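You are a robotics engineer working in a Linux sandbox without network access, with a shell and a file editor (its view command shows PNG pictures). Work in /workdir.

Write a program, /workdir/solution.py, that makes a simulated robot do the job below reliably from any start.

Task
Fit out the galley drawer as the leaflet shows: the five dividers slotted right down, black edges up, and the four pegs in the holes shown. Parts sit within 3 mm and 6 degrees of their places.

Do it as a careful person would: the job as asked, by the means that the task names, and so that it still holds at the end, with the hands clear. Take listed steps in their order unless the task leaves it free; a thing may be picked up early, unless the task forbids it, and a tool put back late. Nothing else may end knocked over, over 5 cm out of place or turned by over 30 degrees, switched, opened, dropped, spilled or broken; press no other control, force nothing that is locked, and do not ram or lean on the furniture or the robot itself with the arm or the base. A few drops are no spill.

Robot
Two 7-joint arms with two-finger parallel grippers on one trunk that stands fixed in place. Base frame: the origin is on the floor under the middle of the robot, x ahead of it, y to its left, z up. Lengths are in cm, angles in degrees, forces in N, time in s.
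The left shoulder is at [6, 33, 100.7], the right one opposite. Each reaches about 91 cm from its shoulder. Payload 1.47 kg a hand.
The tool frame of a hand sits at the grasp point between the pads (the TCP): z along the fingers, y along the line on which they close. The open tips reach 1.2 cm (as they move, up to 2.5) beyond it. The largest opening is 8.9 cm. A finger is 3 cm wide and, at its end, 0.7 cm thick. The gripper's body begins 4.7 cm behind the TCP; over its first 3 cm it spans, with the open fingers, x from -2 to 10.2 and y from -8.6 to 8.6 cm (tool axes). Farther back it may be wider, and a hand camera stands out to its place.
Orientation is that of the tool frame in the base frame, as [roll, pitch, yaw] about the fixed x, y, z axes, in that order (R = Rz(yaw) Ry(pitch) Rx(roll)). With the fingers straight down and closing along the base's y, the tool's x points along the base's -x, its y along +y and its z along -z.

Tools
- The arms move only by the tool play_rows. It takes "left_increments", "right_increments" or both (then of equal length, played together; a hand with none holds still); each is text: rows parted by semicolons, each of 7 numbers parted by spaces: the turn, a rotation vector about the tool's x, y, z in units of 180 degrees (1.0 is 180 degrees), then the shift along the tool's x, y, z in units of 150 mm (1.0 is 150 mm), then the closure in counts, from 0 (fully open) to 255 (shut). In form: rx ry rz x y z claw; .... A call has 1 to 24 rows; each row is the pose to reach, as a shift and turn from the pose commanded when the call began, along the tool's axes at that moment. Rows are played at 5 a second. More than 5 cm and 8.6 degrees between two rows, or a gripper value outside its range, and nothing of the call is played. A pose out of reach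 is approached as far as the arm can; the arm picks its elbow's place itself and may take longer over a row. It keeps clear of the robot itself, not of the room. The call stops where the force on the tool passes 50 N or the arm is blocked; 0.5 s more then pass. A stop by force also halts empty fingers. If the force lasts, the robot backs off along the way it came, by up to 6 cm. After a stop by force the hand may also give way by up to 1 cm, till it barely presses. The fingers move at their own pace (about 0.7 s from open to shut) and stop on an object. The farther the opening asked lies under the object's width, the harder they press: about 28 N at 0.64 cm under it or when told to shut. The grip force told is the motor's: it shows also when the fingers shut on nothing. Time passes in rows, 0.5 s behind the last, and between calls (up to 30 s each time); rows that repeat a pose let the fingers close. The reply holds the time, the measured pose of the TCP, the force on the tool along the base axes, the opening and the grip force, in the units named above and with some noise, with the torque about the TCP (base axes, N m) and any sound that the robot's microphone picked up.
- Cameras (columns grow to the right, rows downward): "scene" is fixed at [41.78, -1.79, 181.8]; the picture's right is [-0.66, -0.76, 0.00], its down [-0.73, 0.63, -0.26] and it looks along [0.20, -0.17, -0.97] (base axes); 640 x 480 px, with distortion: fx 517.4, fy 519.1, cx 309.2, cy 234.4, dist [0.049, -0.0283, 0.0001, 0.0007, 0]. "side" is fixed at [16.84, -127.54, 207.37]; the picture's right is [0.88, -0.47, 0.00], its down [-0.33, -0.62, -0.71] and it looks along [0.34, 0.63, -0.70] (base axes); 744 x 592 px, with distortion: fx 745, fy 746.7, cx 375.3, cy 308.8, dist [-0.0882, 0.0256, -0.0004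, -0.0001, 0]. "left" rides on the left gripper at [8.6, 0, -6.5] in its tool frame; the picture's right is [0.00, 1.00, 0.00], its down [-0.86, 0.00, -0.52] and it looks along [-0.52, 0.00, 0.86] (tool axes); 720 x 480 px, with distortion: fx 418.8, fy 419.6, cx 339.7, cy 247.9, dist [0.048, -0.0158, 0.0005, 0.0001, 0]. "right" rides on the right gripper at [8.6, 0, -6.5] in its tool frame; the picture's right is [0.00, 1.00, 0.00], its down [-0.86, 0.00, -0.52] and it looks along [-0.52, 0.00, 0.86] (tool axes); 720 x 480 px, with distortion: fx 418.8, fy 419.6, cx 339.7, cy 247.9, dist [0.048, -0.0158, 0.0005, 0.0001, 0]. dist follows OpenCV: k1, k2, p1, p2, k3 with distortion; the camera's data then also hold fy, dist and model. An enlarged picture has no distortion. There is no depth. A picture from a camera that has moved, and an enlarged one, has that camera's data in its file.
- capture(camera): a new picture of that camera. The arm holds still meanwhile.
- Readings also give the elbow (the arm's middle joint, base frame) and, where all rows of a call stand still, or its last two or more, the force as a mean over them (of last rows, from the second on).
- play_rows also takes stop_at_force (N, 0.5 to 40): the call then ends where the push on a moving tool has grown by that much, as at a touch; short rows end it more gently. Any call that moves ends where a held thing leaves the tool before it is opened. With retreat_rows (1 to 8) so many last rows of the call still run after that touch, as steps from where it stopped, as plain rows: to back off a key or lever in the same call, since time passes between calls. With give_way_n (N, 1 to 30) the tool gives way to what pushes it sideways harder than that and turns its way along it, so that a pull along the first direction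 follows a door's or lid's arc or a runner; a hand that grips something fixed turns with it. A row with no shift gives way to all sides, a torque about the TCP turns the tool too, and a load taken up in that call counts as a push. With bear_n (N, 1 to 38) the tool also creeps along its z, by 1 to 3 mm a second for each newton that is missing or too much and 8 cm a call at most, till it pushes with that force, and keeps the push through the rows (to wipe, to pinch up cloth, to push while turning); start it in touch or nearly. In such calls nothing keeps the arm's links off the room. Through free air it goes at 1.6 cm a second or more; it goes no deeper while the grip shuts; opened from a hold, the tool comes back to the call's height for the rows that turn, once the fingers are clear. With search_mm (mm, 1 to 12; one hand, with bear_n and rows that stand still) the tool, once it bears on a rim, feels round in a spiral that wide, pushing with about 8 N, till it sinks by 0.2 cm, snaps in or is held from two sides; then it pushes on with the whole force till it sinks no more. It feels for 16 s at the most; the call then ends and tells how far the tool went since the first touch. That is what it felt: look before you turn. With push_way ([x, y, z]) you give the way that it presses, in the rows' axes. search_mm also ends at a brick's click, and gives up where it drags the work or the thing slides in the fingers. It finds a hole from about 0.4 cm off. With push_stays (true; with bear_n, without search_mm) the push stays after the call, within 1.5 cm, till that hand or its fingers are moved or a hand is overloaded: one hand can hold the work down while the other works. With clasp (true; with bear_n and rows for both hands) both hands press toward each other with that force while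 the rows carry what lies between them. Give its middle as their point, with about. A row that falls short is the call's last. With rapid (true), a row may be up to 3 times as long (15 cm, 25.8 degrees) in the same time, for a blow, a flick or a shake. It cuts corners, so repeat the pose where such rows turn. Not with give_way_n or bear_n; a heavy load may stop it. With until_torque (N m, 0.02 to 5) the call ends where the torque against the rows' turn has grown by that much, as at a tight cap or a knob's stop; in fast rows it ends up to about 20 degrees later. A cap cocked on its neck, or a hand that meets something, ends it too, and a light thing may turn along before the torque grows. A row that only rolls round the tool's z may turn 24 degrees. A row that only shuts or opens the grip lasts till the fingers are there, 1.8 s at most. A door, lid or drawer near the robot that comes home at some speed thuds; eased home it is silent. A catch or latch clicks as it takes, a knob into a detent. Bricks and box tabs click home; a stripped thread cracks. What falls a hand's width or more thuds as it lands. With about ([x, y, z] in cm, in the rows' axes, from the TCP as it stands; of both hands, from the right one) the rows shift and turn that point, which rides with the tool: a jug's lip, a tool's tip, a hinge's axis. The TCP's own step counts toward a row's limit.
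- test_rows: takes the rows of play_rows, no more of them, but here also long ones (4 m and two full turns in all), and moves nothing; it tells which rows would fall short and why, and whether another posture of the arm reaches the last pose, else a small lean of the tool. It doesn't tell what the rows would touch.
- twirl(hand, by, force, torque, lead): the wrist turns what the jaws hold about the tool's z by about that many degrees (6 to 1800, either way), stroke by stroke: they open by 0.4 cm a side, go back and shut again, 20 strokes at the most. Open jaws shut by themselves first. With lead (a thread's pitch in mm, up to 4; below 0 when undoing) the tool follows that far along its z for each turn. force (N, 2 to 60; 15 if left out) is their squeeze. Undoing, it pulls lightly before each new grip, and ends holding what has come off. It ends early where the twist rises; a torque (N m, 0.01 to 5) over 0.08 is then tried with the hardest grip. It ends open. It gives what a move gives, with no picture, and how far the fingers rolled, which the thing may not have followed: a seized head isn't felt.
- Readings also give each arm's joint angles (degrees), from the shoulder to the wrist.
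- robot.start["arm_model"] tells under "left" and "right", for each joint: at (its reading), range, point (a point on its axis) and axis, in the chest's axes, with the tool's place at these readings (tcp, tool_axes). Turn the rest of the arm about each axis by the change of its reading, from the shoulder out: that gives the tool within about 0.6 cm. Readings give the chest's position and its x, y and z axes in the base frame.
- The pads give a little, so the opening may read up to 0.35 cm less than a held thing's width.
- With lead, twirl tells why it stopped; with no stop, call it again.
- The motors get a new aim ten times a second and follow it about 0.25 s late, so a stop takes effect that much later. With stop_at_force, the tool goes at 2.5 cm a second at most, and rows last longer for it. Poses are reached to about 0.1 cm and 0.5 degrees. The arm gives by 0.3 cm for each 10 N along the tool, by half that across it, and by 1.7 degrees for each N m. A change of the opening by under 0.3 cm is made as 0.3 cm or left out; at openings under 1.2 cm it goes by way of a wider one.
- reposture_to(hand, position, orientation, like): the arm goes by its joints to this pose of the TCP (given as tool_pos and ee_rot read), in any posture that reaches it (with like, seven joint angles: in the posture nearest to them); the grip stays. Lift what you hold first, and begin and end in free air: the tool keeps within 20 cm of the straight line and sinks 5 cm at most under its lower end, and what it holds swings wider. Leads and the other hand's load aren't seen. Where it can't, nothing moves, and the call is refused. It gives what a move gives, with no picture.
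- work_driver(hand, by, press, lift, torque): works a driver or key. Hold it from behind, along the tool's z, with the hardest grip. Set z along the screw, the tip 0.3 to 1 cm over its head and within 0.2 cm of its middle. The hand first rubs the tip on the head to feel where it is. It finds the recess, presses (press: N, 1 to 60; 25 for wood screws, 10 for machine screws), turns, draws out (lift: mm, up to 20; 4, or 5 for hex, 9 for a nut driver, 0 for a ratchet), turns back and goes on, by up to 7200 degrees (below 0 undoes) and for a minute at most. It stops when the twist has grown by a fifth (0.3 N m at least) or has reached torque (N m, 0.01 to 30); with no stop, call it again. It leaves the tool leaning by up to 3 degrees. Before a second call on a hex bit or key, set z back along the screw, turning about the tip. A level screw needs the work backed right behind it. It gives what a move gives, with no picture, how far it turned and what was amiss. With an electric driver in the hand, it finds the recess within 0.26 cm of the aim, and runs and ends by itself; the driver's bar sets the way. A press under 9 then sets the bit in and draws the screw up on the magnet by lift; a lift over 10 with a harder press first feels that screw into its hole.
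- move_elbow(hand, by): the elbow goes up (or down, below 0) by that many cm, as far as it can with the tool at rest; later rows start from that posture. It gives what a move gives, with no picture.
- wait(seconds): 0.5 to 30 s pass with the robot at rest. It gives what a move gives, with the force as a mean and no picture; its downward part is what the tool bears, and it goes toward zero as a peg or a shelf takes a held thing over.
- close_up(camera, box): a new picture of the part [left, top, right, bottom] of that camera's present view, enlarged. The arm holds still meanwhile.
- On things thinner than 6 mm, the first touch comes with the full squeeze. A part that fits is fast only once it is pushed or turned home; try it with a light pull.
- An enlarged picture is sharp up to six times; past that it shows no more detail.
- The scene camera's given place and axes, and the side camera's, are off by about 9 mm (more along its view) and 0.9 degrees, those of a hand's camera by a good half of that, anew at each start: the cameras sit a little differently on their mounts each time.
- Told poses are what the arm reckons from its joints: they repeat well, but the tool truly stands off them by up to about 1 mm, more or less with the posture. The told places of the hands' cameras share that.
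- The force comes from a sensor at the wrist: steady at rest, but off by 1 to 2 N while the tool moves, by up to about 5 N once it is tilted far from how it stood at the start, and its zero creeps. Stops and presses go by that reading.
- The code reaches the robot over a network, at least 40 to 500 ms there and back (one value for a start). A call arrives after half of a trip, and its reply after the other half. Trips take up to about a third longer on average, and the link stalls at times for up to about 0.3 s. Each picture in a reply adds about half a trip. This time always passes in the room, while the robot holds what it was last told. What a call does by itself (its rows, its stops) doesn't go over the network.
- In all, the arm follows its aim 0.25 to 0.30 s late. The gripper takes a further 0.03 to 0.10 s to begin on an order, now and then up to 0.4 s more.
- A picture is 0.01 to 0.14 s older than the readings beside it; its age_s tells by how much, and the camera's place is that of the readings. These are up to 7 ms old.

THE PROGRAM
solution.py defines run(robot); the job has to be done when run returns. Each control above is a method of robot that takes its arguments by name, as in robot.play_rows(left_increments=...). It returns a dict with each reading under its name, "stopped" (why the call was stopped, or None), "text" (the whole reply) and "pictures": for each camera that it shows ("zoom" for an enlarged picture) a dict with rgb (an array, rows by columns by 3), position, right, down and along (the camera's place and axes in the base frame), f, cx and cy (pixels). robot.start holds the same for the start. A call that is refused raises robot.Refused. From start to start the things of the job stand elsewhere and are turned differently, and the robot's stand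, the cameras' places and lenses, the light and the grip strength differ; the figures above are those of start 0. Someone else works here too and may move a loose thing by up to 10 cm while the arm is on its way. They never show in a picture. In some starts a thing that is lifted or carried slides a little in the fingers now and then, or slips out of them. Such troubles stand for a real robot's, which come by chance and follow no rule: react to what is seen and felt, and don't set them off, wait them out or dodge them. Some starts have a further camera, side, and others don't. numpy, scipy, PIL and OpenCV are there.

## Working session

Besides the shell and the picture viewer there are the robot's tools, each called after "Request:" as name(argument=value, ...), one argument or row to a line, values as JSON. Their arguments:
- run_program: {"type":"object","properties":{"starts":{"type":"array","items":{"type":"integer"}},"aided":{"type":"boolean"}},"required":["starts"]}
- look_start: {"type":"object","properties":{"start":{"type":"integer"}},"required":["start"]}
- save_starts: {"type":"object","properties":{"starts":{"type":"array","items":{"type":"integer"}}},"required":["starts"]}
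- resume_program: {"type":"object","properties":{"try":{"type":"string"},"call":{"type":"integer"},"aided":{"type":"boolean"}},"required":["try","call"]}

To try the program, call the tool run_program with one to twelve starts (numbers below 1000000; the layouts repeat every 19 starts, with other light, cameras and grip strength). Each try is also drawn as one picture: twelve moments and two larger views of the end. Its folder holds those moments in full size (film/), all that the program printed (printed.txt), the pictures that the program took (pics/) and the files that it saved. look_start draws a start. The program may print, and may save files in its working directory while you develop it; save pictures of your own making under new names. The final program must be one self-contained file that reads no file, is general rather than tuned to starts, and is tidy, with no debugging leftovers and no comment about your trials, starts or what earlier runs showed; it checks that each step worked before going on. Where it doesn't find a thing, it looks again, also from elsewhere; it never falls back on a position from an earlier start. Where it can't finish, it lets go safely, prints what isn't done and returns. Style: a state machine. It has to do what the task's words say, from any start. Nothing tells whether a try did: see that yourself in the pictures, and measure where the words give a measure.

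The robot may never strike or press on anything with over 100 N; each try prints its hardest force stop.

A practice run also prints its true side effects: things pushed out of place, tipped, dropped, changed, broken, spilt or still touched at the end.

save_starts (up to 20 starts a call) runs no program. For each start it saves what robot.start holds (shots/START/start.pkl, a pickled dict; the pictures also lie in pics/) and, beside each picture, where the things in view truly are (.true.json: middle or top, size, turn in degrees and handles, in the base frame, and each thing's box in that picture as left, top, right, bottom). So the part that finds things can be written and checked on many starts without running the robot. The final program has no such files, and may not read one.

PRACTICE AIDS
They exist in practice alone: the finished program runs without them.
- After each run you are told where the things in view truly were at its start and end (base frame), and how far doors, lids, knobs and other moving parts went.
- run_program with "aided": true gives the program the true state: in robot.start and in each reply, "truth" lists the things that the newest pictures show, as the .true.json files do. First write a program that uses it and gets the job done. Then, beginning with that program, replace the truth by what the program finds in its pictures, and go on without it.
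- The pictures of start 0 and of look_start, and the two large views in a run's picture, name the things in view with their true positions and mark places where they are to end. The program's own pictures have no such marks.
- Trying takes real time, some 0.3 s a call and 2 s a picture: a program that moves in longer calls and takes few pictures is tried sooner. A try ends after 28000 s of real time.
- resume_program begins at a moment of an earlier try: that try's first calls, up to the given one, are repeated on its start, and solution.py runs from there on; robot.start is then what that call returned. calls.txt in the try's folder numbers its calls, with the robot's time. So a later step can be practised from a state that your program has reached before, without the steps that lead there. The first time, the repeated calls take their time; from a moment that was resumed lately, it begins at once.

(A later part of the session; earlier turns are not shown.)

```bash
cd /workdir && sed -n 1,330p mod/60_job.py
```

```text
# ------------------------------------------------------------------------------------------ job

class Job:
    """The state machine. Each state is a method that returns the next state."""

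    MOST_SETBACKS, MOST_STEPS, MOST_SHOVES = 20, 200, 9

    def __init__(self, robot):
        self.rig, self.world = Rig(robot), World()
        self.hands = self.rig.hands
        self.planner = Planner(self.world, self.hands)
        self.seats, self.spare_seats = divider_seats(), []
        self.calibrated = self.checked = self.helped = False
        self.drawer_shift = pose()
        self.plan = self.grasp = self.seat_turn = self.lost_at = None
        self.setbacks = self.setbacks_with_part = self.shoves = 0

    def run(self):
        state = self.survey
        for _ in range(self.MOST_STEPS):
            try:
                state = state()
            except Setback as setback:
                print(f"{state.__name__}: {setback}")
                self.setbacks += setback.weight
                if setback.spot is not None:
                    self.lost_at = setback.spot
                if isinstance(setback, Slip):
                    self.world.parts.remove(setback.part)
                state = self.recover
            if not state or self.setbacks >= self.MOST_SETBACKS:
                break
        self.finish()

    # ---- moving

    def reaches(self, hand, *goals):
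        """Brings an arm to the first of these postures with a clear way; tells whether it did."""
        for goal in goals:
            for _ in range(3):
                if abs(goal - hand.joints).max() < 1.5:
                    return True
                route = self.planner.route(hand, goal)
                if not route:
                    break
                if self.rig.repose_by(hand, *route):
                    return True
        return False

    def travel(self, hand, *goals):
        if not self.reaches(hand, *goals):
            raise Setback(f"no clear way for the {hand.name} arm")

    def travel_to(self, hand, tool, like=None):
        obstacles = self.world.obstacles(hand.part)
        postures = [self.planner.posture(hand, tool, obstacles, near)
                    for near in (like, hand.joints)]
        self.travel(hand, *(joints for joints in postures if joints is not None))

    def park(self, *hands):
        """Brings arms to rest; one whose way is barred goes after the other."""
        hands = list(hands or self.hands.values())
        if len(hands) > 1 and not self.planner.route(hands[0], self.planner.rest(hands[0])):
            hands.reverse()
        for hand in hands:
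            self.travel(hand, self.planner.rest(hand))

    def aim(self, hand, points, heading, tilt, distance):
        """Points a hand's camera at something; tells whether that could be done."""
        if hand.claw:
            self.rig.grip(hand, FULL_OPENING)
        failed = []
        for joints in islice(self.planner.viewpoints(hand, points, heading, tilt, distance), 30):
            if len(failed) < 3 and all(abs(joints - other).max() > 30 for other in failed):
                if self.reaches(hand, joints):
                    self.rig.settle()
                    return True
                failed.append(joints)
        return False

    def withdraw(self, hand, grasp, play):
        """Opens the fingers and draws them back the way they came."""
        hand.part = None
        self.rig.grip(hand, grasp.width + play)
        if not self.rig.slide(hand, hand.tool @ inverse(grasp.tool) @ grasp.back, 0.6, touch=12):
            raise Setback("the hand caught on something as it drew back")

    # ---- looking

    def fixed_views(self, *things):
        points = joined(things).corners().reshape(-1, 3) if things else None
        return [self.rig.look(name, points) for name in self.rig.fixed]

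    def heading_to(self, hand, point):
        return angle_about(Z, X, point - hand.arm.shoulder)

    def overviews(self, *wishes):
        """Views from high above, as far as they can be had; a wish is (hand, x, y, swing, tilt)."""
        views = []
        for name, x, y, swing, tilt in wishes:
            hand, spot = self.hands[name], np.array([x, y, self.world.table + 3])
            self.park(self.planner.other(hand))
            if self.aim(hand, spot[None], self.heading_to(hand, spot) + swing, tilt, 39):
                views.append(self.rig.look(name))
        return views

    def views_around(self, spot):
        """Views of a spot on the table from all cameras and several sides."""
        self.park()
        corners = np.r_[spot[:2], self.world.table + 3] + 24 * ring(4) @ spin(Z, 45)
        return [self.rig.look(name, corners) for name in self.rig.fixed] + self.overviews(*(
            (name, *spot[:2], *way) for name in HANDS for way in ((-45, 10), (45, 10), (0, 35))))

    def rounds_of_views(self):
        """Views of where things are expected; then more and more, as long as they are asked for."""
        self.park()
        middle = self.world.drawer.position[1] / 2 + self.setbacks % 3 - 1
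        views = self.fixed_views() + self.overviews(
            ("left", 70, middle + 30, 0, 15), ("right", 68, middle - 28, 40, 15),
            ("right", 72, middle - 42, -30, 15))
        if self.lost_at is not None:
            views += self.views_around(self.lost_at)
        if not self.open_seats() or self.lost_at is not None:
            self.park()
            views += self.fixed_views(self.world.drawer)
        yield views
        yield self.overviews(("right", 60, -52, 0, 15), ("right", 85, -25, 0, 25),
                             ("right", 70, -5, 0, 10), ("left", 70, -5, 0, 10),
                             ("left", 85, 20, 0, 25), ("left", 65, 52, 0, 15))
        yield self.views_around(self.world.drawer.position)
        yield self.views_around(np.array([70, middle - 35]))

    def locate_drawer(self, views):
        """Fits the drawer where it was last; if it has been moved, searches for it."""
        world = self.world
        drawer, last = world.drawer, world.drawer.pose
        if fit(views, {drawer: drawer.freedom()}, world.things(), 0.25)[drawer].share < 0.7:
            drawer.pose = last
            if measure(views, drawer, world.things()).share < 0.6:
                found = search(Drawer, views, world.table, [world.leaflet])
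                drawer.pose = found.pose if found else last
                if not found:
                    raise Setback("the drawer is not to be seen")
        world.put_drawer(drawer.pose)

    def locate_boards(self, views):
        """Follows a board that has been pushed."""
        for board in self.world.boards:
            last = board.pose
            for board.play in (FLAT_PLAY, tuple(2.5 * np.array(FLAT_PLAY))):
                if measure(views, board, self.world.things()).share > 0.65:
                    break
                board.pose = last

    def check_seats(self, views, *parts):
        """Measures parts that should be in their seats; one that is seen not to be loses it."""
        drawer = self.world.drawer
        freedoms = {part: part.freedom(Seat.PLAY) for part in parts}
        agreements = fit(views, {drawer: drawer.freedom(), **freedoms}, self.world.things(), 0.2)
        for part in parts:
            seen = agreements[part]
            if seen.expected >= 12 and not (seen.share > 0.5 and part.seat.holds(part, drawer)):
                part.seat, part.play = None, part.LOOSE_PLAY
        self.world.put_drawer(drawer.pose)
        return all(part.seat for part in parts)

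    # ---- states: finding things

    def survey(self):
        """Finds the drawer and the leaflet roughly."""
        world = self.world
        self.park()
        views = [self.rig.look("scene")]
        for hand in (None, *self.hands.values()):
            if hand:
                views = self.overviews((hand.name, 72, 5 * SIDE[hand.name], 0, 15))
                self.park(hand)
            if views:
                world.drawer = search(Drawer, views, world.table) or world.drawer
            if views and world.drawer:
                leaflet = search(Leaflet, views, world.table, [world.drawer], 12, [1.5])
                if leaflet and leaflet.pose[0, 0] > 0.3:
                    world.leaflet = leaflet
                    return self.calibrate
        raise Setback("the drawer or the leaflet is not to be seen")

    def calibrate(self):
        """Solves for all cameras' errors from views of the drawer from many sides."""
        world, drawer = self.world, self.world.drawer
        points = apply(drawer.pose, grid((-14, 0, 10), (-7, 7), [3]))
        views = self.fixed_views(drawer)
        for hand in self.hands.values():
            for swing, tilt in ((50, 0), (0, 35), (0, -5), (-55, 30), (-100, 5)):
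                if self.aim(hand, points, (swing - 10) * SIDE[hand.name], tilt, 32):
                    views.append(self.rig.look(hand.name))
            self.park(hand)
        views += self.fixed_views(drawer)
        usable = calibrate_on(drawer, views, world.table)
        names = [view.camera.name for view in usable]
        if ("scene" not in names or any(names.count(name) < 3 for name in HANDS)
                or not all(view.credible for view in usable)):
            for camera in self.rig.cameras.values():
                camera.forget()
            raise Setback("too few views agree on the drawer")
        self.rig.fixed = {name: view for name, view in self.rig.fixed.items() if name in names}
        world.table, self.calibrated = drawer.position[2], True
        return self.read_leaflet

    def read_leaflet(self):
        """Reads from the leaflet which holes take the pegs."""
        world, leaflet = self.world, self.world.leaflet
        for source in ("scene", "right", "left"):
            if source == "scene":
                view = self.rig.look("scene", leaflet.boxes().corners()[0])
            else:
                spot = apply(leaflet.pose @ Leaflet.SHEET, [(0, -9, 7)])
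                if not self.aim(self.hands[source], spot, 0, 45, 30):
                    continue
                view = self.rig.look(source)
                self.park()
            seen = search(Leaflet, [view], world.table, [world.drawer], 6, [1.5])
            leaflet.pose = (seen or leaflet).pose
            if fit([view], {leaflet: leaflet.freedom()}, [world.drawer])[leaflet].good:
                holes = read_peg_holes(view, leaflet)
                if holes:
                    self.seats += [Seat(Peg, *hole) for hole in holes]
                    self.spare_seats = [Seat(Peg, *hole) for hole in Drawer.HOLES
                                        if hole not in holes and hole[0] > -13 and hole[1] <= 0]
                    return self.find_parts
        raise Setback("the leaflet cannot be read")

    def find_parts(self):
        """Checks the seated parts and finds all others, looking further while any is missing."""
        world, views, hints = self.world, [], []
        for more in self.rounds_of_views():
            views += more
            for view in views:
                view.explain([])
            self.locate_drawer(views)
            self.locate_boards(views)
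            self.check_seats(views, *(part for part in world.parts if part.seat))
            hints += [part for part in world.parts if not part.seat]
            world.parts = [part for part in world.parts if part.seat]
            seats = self.open_seats()
            seated = [seat.kind(world.drawer.pose @ seat.frame, Seat.PLAY) for seat in seats]
            world.parts += find_missing(views, world.table, world.things(), hints + seated)
            for part, seat in product(world.parts, seats):
                if not part.seat and seat.holds(part, world.drawer):
                    part.seat = seat
            world.put_drawer(world.drawer.pose)
            world.note_boards()
            if len(world.parts) == len(self.seats):
                self.lost_at = None
                break
        world.note_outline()
        self.checked = True
        return self.choose

    # ---- states: deciding

    def open_seats(self):
        taken = [part.seat for part in self.world.parts]
        return [seat for seat in self.seats if seat not in taken]

    def loose(self, kind):
        return [part for part in self.world.parts
                if type(part) is kind and part.seat not in self.seats]

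    def choose(self):
        """Plans the next part in the leaflet's order, a fallen one first, the drawer in reach."""
        world, seats = self.world, self.open_seats()
        if not seats:
            return self.put_drawer_back
        jobs = [job for kind in (Cross, Comb, Peg)
                for job in zip(self.loose(kind), (seat for seat in seats if seat.kind is kind))]
        home = world.drawer.pose @ inverse(self.drawer_shift)
        for goal in [] if self.shoves else self.planner.handy_drawer_poses(home, jobs):
            if self.plan_drawer_move(goal):
                return self.move_drawer
        riders = [part for part in world.riders() if not part.seat]
        kind = type(riders[0]) if riders else seats[0].kind
        seats = [seat for seat in seats if seat.kind is kind]
        free = [part for part in self.loose(kind) if not world.covered(part)]
        for inside in (True, False):
            parts = [part for part in free if (part in riders) == inside]
            if any(self.plan_pickup([part for part in parts if world.astray(part) == fallen], seat)
                   for fallen, seat in product((True, False), seats)):
                return self.pick
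            if (self.shoves < self.MOST_SHOVES
                    and any(self.plan_shove(part, seats[0]) for part in parts)):
                self.shoves += 1
                return self.move_drawer if self.plan.part is world.drawer else self.drag
            if inside and kind is Peg and any(map(self.plan_clearing, parts)):
                return self.pick
        raise DeadEnd(f"no {kind.name} can be brought to its place")

    def plan_pickup(self, parts, seat):
        """Plans to bring one of the parts to a seat; if need be, by way of another place."""
        planner = self.planner
        self.plan = (cheapest(planner.pickup(part, part.pose, seat) for part in parts)
                     or cheapest(planner.pickup_by_stage(part, seat, self.spare_seats)
                                 for part in parts if type(part) is Peg and not part.seat)
                     or cheapest(planner.pickup_by_rest(part, seat) for part in parts))
        return self.plan is not None

    def plan_shove(self, part, seat):
        """Plans to slide a part, or the drawer out of its way; by turns, if either would do."""
        world, start = self.world, self.world.drawer.pose
        plan = self.planner.drag(part)
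        if (not plan or self.shoves % 2) and part.boxes().gap(world.drawer.boxes(), 9) < 8:
            for dragging, move in product([False] if plan else [False, True],
                                          self.planner.drawer_moves()):
                world.slide_drawer(move.goal)
                helps = self.planner.drag(part) if dragging else self.plan_pickup([part], seat)
                world.slide_drawer(start)
                if helps:
                    plan, self.lost_at = move, part.position
                    break
        self.plan = plan
        return plan is not None

    def plan_clearing(self, part):
        """Plans to take out again a part that hems a loose one in; the combs lock the crosses."""
        gaps = {other: other.boxes().gap(part.boxes(), 9)
                for other in self.world.parts if other.seat}
        near = {type(other) for other in gaps if gaps[other] < 3.2}
        for kind in (Peg, Comb, Cross):
            others = [other for other in sorted(gaps, key=gaps.get) if type(other) is kind
                      and (gaps[other] < 3.2 or kind is Comb and Cross in near)]
            if others:
```

```bash
cd /workdir && sed -n 330,640p mod/60_job.py
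```

```text
            if others:
                self.plan = next(filter(None, map(self.planner.pickup_by_rest, others)), None)
                return self.plan is not None
        return False

    def plan_drawer_move(self, goal):
        self.plan = self.planner.drawer_move(goal)
        return self.plan is not None

    # ---- states: handling

    def approach(self):
        """Brings the planned hand, open, to where it comes in from, and takes views there."""
        _, hand, grasp, frame, joints, play = self.plan.access
        self.checked = False
        self.park(self.planner.other(hand))
        self.rig.grip(hand, grasp.width + play)
        self.travel_to(hand, frame @ grasp.back, joints)
        self.rig.settle()
        return [self.rig.look(hand.name)] + self.fixed_views(self.plan.part)

    def close_on(self, hand, thing, frame, grasp):
        """Comes in along the fingers and shuts them; checks that the thing is between them."""
        back, goal, opening = frame @ grasp.back, frame @ grasp.tool, hand.opening
        if apart(hand.tool, back, 4, 20) or not self.rig.slide(hand, back):
            raise Setback(f"the {hand.name} hand is not in line with the {thing.name}")
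        if (self.rig.slide(hand, goal, 0.4, touch=8)
                or not apart(goal, hand.tool, 1.3 * grasp.graze, 5)):
            # The fingertips come forward as they shut, so a wide thing is first only felt for.
            width = grasp.held.width
            if all(width - 0.3 < self.rig.grip(hand, aim) < grasp.width + 0.35
                   for aim in [width - 0.8] * (width > 2.2) + [0]):
                return
            self.rig.grip(hand, opening)
        self.rig.slide(hand, back, 0.6)
        raise Setback(f"the {hand.name} hand did not get hold of the {thing.name}", frame[:3, 3])

    def move_drawer(self):
        """Takes the drawer by a wall and slides it."""
        _, drawer, goal, (_, hand, grasp, *_) = self.plan
        planned = drawer.pose
        self.locate_drawer(self.approach())
        start = drawer.pose
        if length(start[:3, 3] - planned[:3, 3]) > 1:
            raise Setback("the drawer is not where it was")
        self.close_on(hand, drawer, start, grasp)
        self.rig.slide(hand, goal @ inverse(start) @ hand.tool, 0.3, touch=30)
        self.world.slide_drawer(hand.tool @ inverse(grasp.tool))
        self.withdraw(hand, grasp, PICK_PLAY)
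        self.park(hand)
        drawer.pose = pose(spin(Z, angle_about(Z, X, drawer.pose[:3, 0])),
                           np.r_[drawer.position[:2], self.world.table])
        self.locate_drawer(self.fixed_views(drawer))
        self.drawer_shift = self.drawer_shift @ inverse(start) @ drawer.pose
        if length(drawer.position - goal[:3, 3]) > 2:
            raise Setback("the drawer did not follow")
        return self.choose if self.lost_at is None else self.find_parts

    def measure_loose(self, views, part):
        """Measures a part from close by; tells whether it lies about as the plan takes it to."""
        planned = part.pose
        for part.play in (part.play, part.LOOSE_PLAY):
            if measure(views, part, self.world.things()).good:
                return (length(part.position - planned[:3, 3]) < 1.2
                        and angle_between(part.pose[:3, 2], planned[:3, 2]) < 8)
            part.pose = planned
        raise Setback(f"the {part.name} is not where it was", part.position)

    def drag(self):
        """Sets the shut fingertips behind a part or on it, and slides it to where there is room."""
        _, part, goal, (_, hand, grasp, frame, *_) = self.plan
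        if not self.measure_loose(self.approach(), part):
            return self.choose
        tool, by = frame @ grasp.tool, (goal - frame)[:3, 3]
        self.planner.dragged.append(by)
        self.rig.slide(hand, frame @ grasp.back)
        self.rig.slide(hand, shifted(tool, -0.5 * Z * (type(grasp) is Press)), 0.3, touch=3)
        if hand.tool[2, 3] < tool[2, 3] + grasp.graze:
            down = (hand.tool[:3, :3].T @ -Z).tolist()
            force = dict(bear_n=6, push_way=down) if type(grasp) is Press else dict(touch=3)
            self.rig.slide(hand, shifted(hand.tool, by), 0.5, **force)
        self.rig.slide(hand, shifted(hand.tool, LIFT * Z), 0.5, touch=12)
        self.lost_at, part.play = part.position + by / 2, part.LOOSE_PLAY
        part.pose = shifted(part.pose, by)
        return self.find_parts

    def pick(self):
        """Measures the part from close by, grips it and lifts it."""
        _, part, _, (_, hand, grasp, frame, *_) = self.plan
        views = self.approach()
        part.pose = frame
        if not self.measure_loose(views, part):
            return self.choose
        self.planner.tried.append(grasp)
        self.close_on(hand, part, part.pose, grasp)
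        if grasp.becomes:
            part.pose = hand.tool @ inverse(grasp.becomes.tool)
        part.seat = None
        hand.take(part)
        self.grasp, self.setbacks_with_part, self.shoves = grasp.held, 0, 0
        for goal in shifted(hand.tool, self.planner.lifts(hand)):
            if not self.rig.slide(hand, goal, 0.5, touch=8):
                self.let_go(hand)
                raise Setback(f"the {part.name} does not come free")
        self.planner.tried, self.planner.dragged = [], []
        return self.carry

    @property
    def holder(self):
        return next((hand for hand in self.hands.values() if hand.part), None)

    def present_grasp(self):
        """The grasp as the part now sits in the fingers."""
        tool = inverse(self.holder.hold)
        back = tool @ inverse(self.grasp.tool) @ self.grasp.back
        return self.grasp._replace(tool=tool, back=back)

    def carry(self):
        """Brings the held part over its seat, or has it handed over if this grasp won't do."""
        hand, seat = self.holder, self.plan.goal
        if not seat:
            return self.set_down
        ways = self.planner.seatings(hand, hand.part, seat, [self.present_grasp()], 0.05)
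        if not ways:
            return self.hand_over
        self.park(self.planner.other(hand))
        self.travel_to(hand, shifted(ways[0].frame @ ways[0].grasp.tool, LIFT * Z), ways[0].joints)
        self.seat_turn = inverse(self.world.drawer.pose) @ ways[0].frame
        return self.insert

    def measure_held(self, hand, views, *others):
        """Fits the held part, and the other things with it, to the views."""
        part, things = hand.part, self.world.things() + [Shade(hand.tool, FLAT_PLAY)]
        pad = hand.tool @ pose(position=1.3 * Z)
        play = (1, 0.2, 0.8, 8, 10, 5) if hand.opening > 3 else (1.2, 0.05, 0.8, 0.3, 10, 0.3)
        freedom = pad, np.array(play)
        frames, best = part.look_alikes(), (0, 0, part.pose)
        for turn in (0, 30, -30, 60, -60):
            for frame, trust in zip(frames, (1, 0.9)):
                part.pose = pad @ pose(spin(Y, turn)) @ inverse(pad) @ frame
                snap(views, part, freedom, things)
                seen = fit(views, {part: freedom}, things, 0.25)[part]
                if trust * seen.worth > best[0]:
                    best = trust * seen.worth, seen.share, part.pose
            if best[1] > 0.65:
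                break
        part.pose = best[2]
        freedoms = {part: freedom, **{thing: thing.freedom() for thing in others}}
        if not fit(views, freedoms, things, 0.25)[part].good:
            part.pose = hand.tool @ hand.hold
            raise Setback(f"the {part.name} is not seen in the fingers")
        hand.take(part)

    def hand_over(self):
        """Passes the held part to the other hand in the air."""
        giver = self.holder
        taker, part = self.planner.other(giver), giver.part
        for theirs, offer, ready in islice(
                self.planner.handovers(giver, part, self.present_grasp(), self.plan.goal), 6):
            self.park(taker)
            self.rig.grip(taker, theirs.width + PICK_PLAY)
            if self.reaches(giver, offer) and self.reaches(taker, ready):
                break
        else:
            return self.set_down
        self.rig.settle()
        hold = giver.hold
        self.measure_held(giver, [self.rig.look(name) for name in HANDS] + self.fixed_views(part))
        if apart(hold, giver.hold, 0.8, 8):
            return self.carry
        self.close_on(taker, part, part.pose, theirs)
        mine, self.grasp = self.present_grasp(), theirs
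        taker.take(part)
        self.withdraw(giver, mine, PICK_PLAY)
        self.park(giver)
        return self.carry

    def seat_views(self, hand, part):
        self.rig.settle()
        names = [hand.name] + [OTHER[hand.name]] * self.helped
        return [self.rig.look(name) for name in names] + self.fixed_views(self.world.drawer, part)

    def align(self, hand, height, aside=(0, 0, 0)):
        """Measures part and drawer in the same views, and brings the part true over its seat.

        Returns False where either has shifted so much that the way in must be planned anew.
        """
        drawer, part, hold = self.world.drawer, hand.part, hand.hold
        for _ in range(4):
            views, last = self.seat_views(hand, part), drawer.pose
            self.locate_drawer(views)
            if length(drawer.position - last[:3, 3]) > 1:
                return False
            self.measure_held(hand, views, drawer)
            self.world.put_drawer(drawer.pose)
            slid = untwist(inverse(hold) @ hand.hold)
            if length(slid[:3]) > 0.4 or length(slid[3:]) > 3:
                return False
            goal = shifted(drawer.pose @ self.seat_turn, height * Z + aside)
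            if type(part) is Peg:
                goal = part.stood_like(goal)
            feet = part.shape.corners()[-1, ::2]
            miss = apply(goal, feet) - apply(part.pose, feet)
            if not self.rig.slide(hand, goal @ inverse(hand.hold), 0.3, touch=8):
                raise Setback(f"the {part.name} touched something over the drawer")
            if abs(miss[:, :2]).max() < 0.2 and np.ptp(miss[:, 2]) < 0.3:
                break
        return True

    def insert(self):
        """Lowers the part into its seat and lets go; where it stands on a rim, tries close by."""
        hand, seat = self.holder, self.plan.goal
        part, helper = hand.part, self.planner.other(hand)
        goal = self.world.drawer.pose @ self.seat_turn
        natural = spin(Z, self.heading_to(helper, goal[:3, 3])) @ X
        across = hand.tool[:3, 1] * np.sign(dot(hand.tool[:3, 1], natural))
        points = apply(shifted(goal, (part.ENTRY + 1) * Z), part.shape.corners().reshape(-1, 3))
        self.helped = self.aim(helper, points, angle_about(Z, X, across + natural), 35, 30)
        if type(part) is Peg and not self.align(hand, part.ENTRY + 1.5):
            return self.carry
        for aside in (0 * Z, 0 * Z, *0.14 * ring(4), *0.25 * ring(6)):
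            if not self.align(hand, part.ENTRY + part.HOVER, aside):
                return self.carry
            above, depth = hand.tool, part.position[2] - goal[2, 3] + 0.1
            self.rig.slide(hand, shifted(above, -depth * Z), 0.15, touch=8)
            if (part.position[2] - goal[2, 3] < part.ENGAGED
                    or not self.rig.slide(hand, above, 0.4, touch=6)):
                break
        else:
            raise Setback(f"the {part.name} does not go down")
        grasp = self.present_grasp()
        part.seat = seat
        self.world.put_drawer(self.world.drawer.pose)
        self.withdraw(hand, grasp, SEAT_PLAY)
        views = self.seat_views(hand, part)
        self.locate_drawer(views)
        if not self.check_seats(views, part):
            raise Setback(f"the {part.name} is not in its place", part.position)
        self.park(helper, hand)
        return self.choose

    @property
    def drawer_displaced(self):
        return apart(pose(), self.drawer_shift, 3, 15)

    def put_drawer_back(self):
        """Undoes most of the drawer's shift, if it was large; then has everything checked."""
        shift = untwist(self.drawer_shift)
        for share in (0.85, 0.7, 1.0) if self.drawer_displaced else ():
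            if self.plan_drawer_move(self.world.drawer.pose @ inverse(twist(shift * share))):
                return self.move_drawer
        return None if self.checked else self.find_parts

    def set_down(self):
        """Lays the held part down; if it can, where it may be taken in a better way."""
        hand = self.holder
        part, grasp = hand.part, self.present_grasp()
        self.setbacks += 1
        self.park(self.planner.other(hand))
        for seat, fall in ((self.plan.goal, 0), (self.plan.goal, 1.2), (None, 1.2), (None, 3)):
            access = self.planner.resting_place(hand, part, grasp, seat, fall)
            if access:
                self.travel_to(hand, shifted(access.frame @ grasp.tool, LIFT * Z), access.joints)
                break
        self.let_go(hand)
        return self.find_parts

    def let_go(self, hand):
        """Lowers the held part till it touches something, and leaves it there."""
        part, grasp = hand.part, self.present_grasp()
        height = part.boxes().corners()[..., 2].min() - self.world.table
        self.rig.slide(hand, shifted(hand.tool, -(height + 0.3) * Z), 0.3, touch=5)
        self.lost_at, part.play = part.position, part.LOOSE_PLAY
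        self.withdraw(hand, grasp, PICK_PLAY)

    def recover(self):
        """Raises the hands; then goes on with the held part, or looks at everything anew."""
        for hand in self.hands.values():
            rise = self.world.table + (14 if hand.part else 19) - hand.tool[2, 3]
            if hand.tool[0, 3] > 45 and rise > 0:
                inward = unit((hand.arm.shoulder - hand.tool[:3, 3]) * (1, 1, 0))
                self.rig.slide(hand, shifted(hand.tool, min(rise, LIFT) * Z), 0.5, touch=10)
                if not hand.part and rise > LIFT:
                    self.rig.slide(hand, shifted(hand.tool, (rise - LIFT) * (Z + inward)), touch=10)
        if self.holder:
            self.setbacks_with_part += 1
            return self.carry if self.setbacks_with_part < 3 else self.set_down
        if not self.calibrated:
            return self.survey
        return self.find_parts if self.spare_seats else self.read_leaflet

    def finish(self):
        """Lets go of anything still held, clears the hands and tells what is not done."""
        with suppress(Setback):
            if self.holder:
                self.set_down()
        with suppress(Setback):
            if self.holder:
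                self.let_go(self.holder)
        with suppress(Setback):
            self.park()
        for seat in self.open_seats():
            print(f"Not done: {seat}")
        if not self.spare_seats:
            print("Not done: the pegs, as the leaflet has not been read")
        if self.drawer_displaced:
            print("Not done: putting the drawer back")


def run(robot):
    Job(robot).run()
```

```bash
cd /workdir && cat dev.py mod/90_debug.py tmp/r.py tmp/x.py; cat st lg; df -h /workdir | tail -1
```

```text
import sys,glob,time
sys.path.insert(0,'/workdir')
from util import *
for _f in sorted(glob.glob('/workdir/mod/[0-8]*.py')): exec(compile(open(_f).read(),_f,'exec'))
np.set_printoptions(precision=2,suppress=True,linewidth=160)
def pin(p,P):
    d=np.asarray(P)-p['position']; z=np.maximum(d@np.array(p['along']),.5)
    return np.stack([p['f']*(d@np.array(p['right']))/z+p['cx'],p['f']*(d@np.array(p['down']))/z+p['cy']],-1)
def drawboxes(im,p,B,col=(0,255,0)):
    for c in B.corners():
        u=np.clip(pin(p,c),-5000,5000).round().astype(int)
        for i in range(8):
            for b in(1,2,4):
                if not i&b: cv2.line(im,tuple(map(int,u[i])),tuple(map(int,u[i|b])),col,1,cv2.LINE_AA)
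    return im
def yaw_of(T): return np.degrees(np.arctan2(T[1,0],T[0,0]))
def drawedges(v,rgb,things,sc=1,scenery=None):
    im=cv2.resize(rgb,None,fx=sc,fy=sc,interpolation=cv2.INTER_CUBIC)
    for t in things:
        if not hasattr(t,'edges'): continue
        P=apply(t.pose,np.array([e[0] for e in t.edges(apply(inverse(t.pose),v.frame[:3,3]))]))
        sc_=sum((o.boxes() for o in things if o is not t or t.hides_own_edges),Boxes())
        for u in v.project(P[v.shows(P,sc_)]): cv2.circle(im,(int(round((u[0]+.5)*sc-.5)),int(round((u[1]+.5)*sc-.5))),2,(0,255,255),-1)
    return im
def robot_shape(s):
    B=Boxes()
    for h in HANDS:
        a=Arm(s,h); q=s[h+'_joint angles']; B=B+a.shape(q)+hand_shape(s[h+'_grip_width']).at(a.tool(q))
    return B
def true_drawer(t):
    R=spin(Z,t['yaw']); return pose(R,np.r_[t['centre'][:2],74]+1.05*R[:,1])
Seat_=namedtuple('Seat_','kind frame')
def true_world(i):
    s=load(i); tr=truth(i); w=World(); w.drawer=Drawer(true_drawer([t for t in tr if t['name']=='galley drawer'][0]))
    for t in tr:
        if t['name']=='cross divider': w.parts.append(Cross(pose(spin(Z,t['yaw']),t['centre'])))
        if t['name']=='comb divider': w.parts.append(Comb(pose(spin(Z,t['yaw']),t['centre'])))
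        if t['name']=='bowl peg':
            R=spin(Z,t['yaw']+90)@spin(Y,90) if t['tilt']>45 else np.eye(3)
            w.parts.append(Peg(pose(R,t['centre'])))
    for kind,off,hl,hw in((Cross,0,12.5,7.5),(Comb,-3,11.5,8)):
        g=[p for p in w.parts if type(p) is kind]; R=g[0].pose[:3,:3]; c=np.mean([p.position for p in g],0); c[2]=74
        w.boards.append(Board(pose(R,c),kind))
    v=View(Camera('scene'),s['pictures']['scene'],robot_shape(s)); d=search(Drawer,[v],74); l=search(Leaflet,[v],74,[d],12,[1.5]) or Scan([v],74,d.boxes()).candidates(Leaflet,Leaflet.stances,1)[0]
    fit([v],{d:d.freedom(),l:l.freedom()}); l.pose=w.drawer.pose@inverse(d.pose)@l.pose; w.leaflet=l
    return s,w

# ---- replay of logged runs
class Replay:
    def __init__(s,run,start='*'):
        s.dir=glob.glob('/workdir/runs/%03d_start%s'%(run,start))[0]; s.P,s.F=pickle.load(open(s.dir+'/fits.pkl','rb')); s.cams={}
    def rgb(s,k): return cv2.imdecode(s.P[k]['png'],1)[...,::-1].copy()
    def view(s,k):
        p=s.P[k]; c=s.cams.setdefault(p['cam'],Camera(p['cam'])); v=View(c,dict(p,rgb=s.rgb(k)),Boxes(*p['shape'])); v.index=k; return v
    def load(s,n,after=False):
        f=s.F[n]; views=[]
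        for k,off,spread,slip in f['views']:
            v=s.view(k); v.camera.offset=off; v.camera.spread=spread; v.slip=slip*after; views.append(v)
        fr={globals()[t](a if after else b):free for t,b,a,free in f['things']}; others=[]
        for t,p,frames,halves in f['others']:
            o=mkboard(p,frames,halves) if t=='Board' else globals()[t](p,FLAT_PLAY if t=='Shade' else None); others.append(o)
        return views,fr,others,f['reach']
    def draw(s,views,things,others,path,cols=2,size=(720,480),crop=None):
        ims=[]
        for v in views:
            im=drawedges(v,s.rgb(v.index),list(things)+list(others),2)
            if crop is not None:
                u=v.project(crop)*2; lo=np.clip(u.min(0)-40,0,v.size*2-50).astype(int); hi=np.clip(u.max(0)+40,lo+50,v.size*2).astype(int); im=im[lo[1]:hi[1],lo[0]:hi[0]]
            k=min(size[0]/im.shape[1],size[1]/im.shape[0]); im=cv2.resize(im,None,fx=k,fy=k,interpolation=cv2.INTER_AREA if k<1 else cv2.INTER_CUBIC)
            ims.append(label(im,'%d %s'%(v.index,v.camera.name)))
        sheet(ims,cols,path)
    def recal(s):
        views,fr,others,reach=s.load(0,True); d=list(fr)[0]
        for c in s.cams.values(): c.spread=np.diag(c.tolerance**2)
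        fit(views,{d:d.freedom((2,2,.25,.05,.05,5))},reach=.3,calibrate=True); return d

class Data(Replay):
    def __init__(s,run,start):
        Replay.__init__(s,run,start); s.D=pickle.load(open(s.dir+'/data.pkl','rb'))
    def case(s,n):
        d=s.D[n]; views=[s.view(k) for k in d['views']]
        for v in views: v.camera.offset,v.camera.spread=d['cams'][v.camera.name]
        things=[]
        for t,p,frames,halves,seated in d['things']:
            o=mkboard(p,frames,halves) if t=='Board' else globals()[t](p); o.seated=seated; things.append(o)
        return views,things,d
    def crop(s,v,c,cm=16,px=300):
        u=v.project(np.array([c]))[0].astype(int); r=int(v.focal[0]*cm/length(v.frame[:3,3]-c))
        im=cv2.copyMakeBorder(s.rgb(v.index),2000,2000,2000,2000,0)[2000+u[1]-r:2000+u[1]+r,2000+u[0]-r:2000+u[0]+r]
        return cv2.resize(im,(px,px),interpolation=cv2.INTER_AREA)

def mkboard(p,frames,halves):
    kind=Cross if halves[0][0]>12 else Comb
    return Board(p@pose(position=(0,3,0)) if kind is Comb and len(halves)==1 else p,kind)

def mk(t,p,frames,halves,play=None):
    return mkboard(p,frames,halves) if t=='Board' else globals()[t](p,play)
def missing_case(R,n):
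    f=R.F[n]; views=[]
    for k,off,spread,slip in f['views']:
        v=R.view(k); v.camera.offset=off; v.camera.spread=spread; views.append(v)
    return views,f['table'],[mk(*x) for x in f['known']],[mk(*x) for x in f['hints']],[mk(*x) for x in f['found']]
def world_case(R,n,start):
    """world, hands (at rest), planner, seats after missing#n"""
    f=R.F[n]; w=World(); w.table=f['table']; seats=divider_seats()+[Seat(Peg,x,y) for y in (4,-4) for x in (-13.5,-6.5)]
    for t in [mk(*x) for x in f['known']+f['found']]:
        if type(t) is Drawer: w.drawer=t
        elif type(t) is Leaflet: w.leaflet=t
        elif type(t) is Board: w.boards.append(t)
        else: w.parts.append(t)
    for p in w.parts:
        for s in seats:
            if s.holds(p,w.drawer): p.seat=s
    w.note_boards()
    s=load(start%19); hands={h:Hand(h,s) for h in HANDS}; pl=Planner(w,hands)
    for h in hands.values(): put(h,pl.rest(h))
    return w,hands,pl,[s for s in seats if all(p.seat is not s for p in w.parts)]
def put(h,q):
    h.joints=np.array(q); h.tool=h.arm.tool(h.joints)
    if h.part: h.part.pose=h.tool@h.hold


# ======== DEV ONLY
import pickle as _pk, time as _tm, traceback as _tb
np.set_printoptions(precision=2, suppress=True, linewidth=200)
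_LOG = []; _FITS = []; _J = [None]; _T = [0]; _TRUTH = [None]; _NP = [0]; _LIMIT = [3000, 1000]; _CPU0 = [0]
def _log(*a): _LOG.append('%6.1f ' % _T[0] + ' '.join(str(x) for x in a))
_print = print
def print(*a):
    _log('!!', *a)
    if not str(a[0]).startswith('Not done'): _print('%.0fs' % _T[0], str(a[0]).replace(' has slipped from the fingers', ' slip').replace(' divider', '').replace(' the ', ' '))
def _wrap(cls, name, after):
    f = getattr(cls, name)
    def g(self, *a, **k):
        r = f(self, *a, **k); after(self, r, *a, **k); return r
    g.__name__ = name; setattr(cls, name, g)
def _cmd(self, r, control, **k):
    _T[0] = r['time_s']
    if _T[0] > _LIMIT[0]: raise RuntimeError('dev time limit')
    if r.get('stopped'): _log('   STOP', control, r['stopped'])
    for key in r:
        if 'sound' in key and r[key]: _log('   SOUND', r[key])
_wrap(Rig, 'command', _cmd)
_wrap(Hand, 'read', lambda s, r, reply: setattr(s, 'force', np.array(reply[s.name + '_ft_force'])))
_c0 = Rig.command
def _c1(self, control, **k):
    try: r = _c0(self, control, **k)
    except Refusal as e:
        _log('   REFUSED', control, e, self.hands[k['hand']].joints.round() if 'hand' in k else '', np.round(k.get('like', 0))); raise
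    except Setback:
        _log('   SLIP in', control, *[(h.name, h.tool[:3, 3].round(1), h.tool[:3, 2]) for h in self.hands.values()]); raise
    if 'search_mm' in k: _log('   FEEL', r['text'][:260].replace(chr(10), ' | '), [h.tool[:3, 3] for h in self.hands.values()])
    return r
Rig.command = _c1
_wrap(Rig, 'slide', lambda s, r, h, g, *a, **k: _log('  slide', h.name, r, 'to', g[:3, 3], 'err', h.tool[:3, 3] - g[:3, 3], 'rot %.2f' % length(untwist(inverse(g) @ h.tool)[3:]), 'F', h.force, 'w', h.opening, 'slack %.1f' % h.arm.slack(h.tool)))
_wrap(Rig, 'grip', lambda s, r, h, o: _log('  grip', h.name, round(o, 1), '->', h.opening, h.force))
_wrap(Rig, 'repose', lambda s, r, h, q: _log('  repose', h.name, r, h.tool[:3, 3].round(), 'dq %.0f' % abs(q - h.joints).max(), 'w', h.opening))
_vi = View.__init__
def _vinit(self, camera, picture, shape):
    _vi(self, camera, picture, shape); self.index = _NP[0]; _NP[0] += 1
    _PICS.append(dict({k: v for k, v in picture.items() if k != 'rgb'}, cam=camera.name, png=cv2.imencode('.jpg', picture['rgb'][..., ::-1], [1, 97, cv2.IMWRITE_JPEG_SAMPLING_FACTOR, cv2.IMWRITE_JPEG_SAMPLING_FACTOR_444])[1], shape=(shape.frames, shape.halves), t=_T[0]))
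_PICS = []; View.__init__ = _vinit
_fit = fit; _QUIET = [0]
def fit(views, freedoms, others=(), reach=0.8, calibrate=False):
    before = {t: t.pose for t in freedoms}
    r = _fit(views, freedoms, others, reach, calibrate)
    if not _QUIET[0]:
        _FITS.append(dict(views=[(v.index, v.camera.offset, v.camera.spread, v.slip) for v in views], things=[(type(t).__name__, before[t], t.pose, freedoms[t]) for t in freedoms], others=[(type(t).__name__, t.pose, t.shape.frames, t.shape.halves) for t in others if t not in freedoms], reach=reach))
        _log(' fit#%d' % (len(_FITS) - 1), [v.index for v in views], *['%s %d/%d/%d d=%s' % (t.name[:5], *r[t], np.r_[t.position - before[t][:3, 3], untwist(t.pose @ inverse(before[t]))[3:]]) for t in freedoms])
    return r
def _quiet(f, show):
    def g(*a, **k):
        _QUIET[0] += 1; t0 = _tm.process_time()
        try: r = f(*a, **k)
        finally: _QUIET[0] -= 1
        show(r, _tm.process_time() - t0, *a); return r
    return g
def _desc(t): return '%s%s t%.0f %d/%d/%d' % (t.name[:3], t.position.round(1), angle_between(t.pose[:3, 2], Z), *t.agreement)
search = _quiet(search, lambda r, t, kind, views, *a: _log(' search', [v.index for v in views], r and _desc(r)))
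def _showfm(r, t, views, table, known, hints):
    pk = lambda ts: [(type(t).__name__, t.pose, t.shape.frames, t.shape.halves, t.play) for t in ts]
    _FITS.append(dict(views=[(v.index, v.camera.offset, v.camera.spread, v.slip) for v in views], table=table, known=pk(known), hints=pk(hints), found=pk(r)))
    _log(' missing#%d %.0fs' % (len(_FITS) - 1, t), [v.index for v in views], *map(_desc, r))
find_missing = _quiet(find_missing, _showfm)
def _state(name):
    f = getattr(Job, name)
    def g(self):
        p = self.plan
        _log('STATE', name, *(['%s %s cost %.1f tool' % (p.access.hand.name, p.goal if name == 'pick' else (p.goal - p.access.frame)[:2, 3], p.cost), p.access.grasp.tool[:3, 3], p.access.grasp.tool[:3, 2], 'W%.1f+%.1f%s' % (p.access.grasp.width, p.access.play, ' GRAZE' * bool(p.access.grasp.graze)), p.part.position.round(1), 't%.0f' % angle_between(p.part.pose[:3, 2], Z)] if name in ('pick', 'move_drawer', 'drag') else []))
        if _STOP(self, name): return None
        if _tm.process_time() - _CPU0[0] > _LIMIT[1] and name != 'finish': _print('CPU LIMIT'); return None
        return f(self)
    g.__name__ = name; setattr(Job, name, g)
def _STOP(job, name): return False
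for _n in 'survey calibrate read_leaflet find_parts choose move_drawer pick carry hand_over insert put_drawer_back recover finish inspect press set_down drag'.split():
    if hasattr(Job, _n): _state(_n)
_wrap(Job, 'calibrate', lambda s, r: _log('CAL', s.world.drawer.position, *['%s %s' % (n, c.offset) for n, c in s.rig.cameras.items()]))
_wrap(Job, 'read_leaflet', lambda s, r: _log('HOLES', [tuple(x.frame[:2, 3].tolist()) for x in s.seats[5:]]))
def run(robot):
    job = Job(robot); t0 = _CPU0[0] = _tm.process_time()
    try: job.run()
    except Exception: _log(_tb.format_exc()); _print(_tb.format_exc()[-600:])
    finally:
        _print('END t=%.0f cpu=%.0f setbacks=%d open=%d' % (_T[0], _tm.process_time() - t0, job.setbacks, len(job.open_seats())))
        open('log.txt', 'w').write('\n'.join(_LOG) + '\n'); _pk.dump((_PICS, _FITS), open('fits.pkl', 'wb'))
_run=run
def run(robot):
    pics={}
    for n in ('scene','side'):
        try: pics[n]=robot.capture(camera=n)['pictures'][n]
        except Exception: pass
    robot.start['pictures']=pics
    _run(robot)
def _STOP(job,name):
    if name=='read_leaflet': job.world.boards=[Board(pose(spin(Z,0),(72,-30.5,74)),Comb),Board(pose(spin(Z,2),(70.6,27.5,74)),Cross)]
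    return name=='choose' and job.seats[5:] and len(job.open_seats())<=4
Job.MOST_SETBACKS=6
_LIMIT[:]=[4500,1800]
_choose=Job.choose; _NO=[0]
def _ch(self):
    try: r=_choose(self); _NO[0]=0; return r
    except Setback:
        _NO[0]+=1
        if _NO[0]>=2: _print('GIVE UP',[(p.name[:3],p.position.round(1).tolist(),round(angle_between(p.pose[:3,2],Z))) for p in self.loose(self.open_seats()[0].kind)]); return None
        raise
_ch.__name__='choose'; Job.choose=_ch
#!/bin/bash
# st run start from to  : state-level log
awk -v a=${3:-0} -v b=${4:-99999} '$1>=a && $1<=b' /workdir/runs/$(printf %03d $1)_start$2/log.txt | grep -E "${G:-STATE (pick|hand_over|set_down|move|insert)|missing|!!|DROP}" | sed 's/  */ /g; s/\[ /[/g; s/ \]/]/g; s/ divider//; s/ in the drawer//; s/\(missing#[0-9]* [0-9]*s\) \[\([0-9]*\)[0-9, ]*, \([0-9]*\)\]/\1 v\2-\3/; s/peg\[[^]]*\] t[01] [0-9/]*//g; s/  */ /g' | cut -c1-${W:-230}
#!/bin/bash
# lg run start pattern before after [max]
grep -m${6:-1} -B${4:-6} -A${5:-0} -E "$3" /workdir/runs/$(printf %03d $1)_start$2/log.txt | sed 's/  */ /g; s/\[ /[/g; s/ \]/]/g' | cut -c1-${W:-210}
/dev/vda        252G  4.8G   77G   6% /
```

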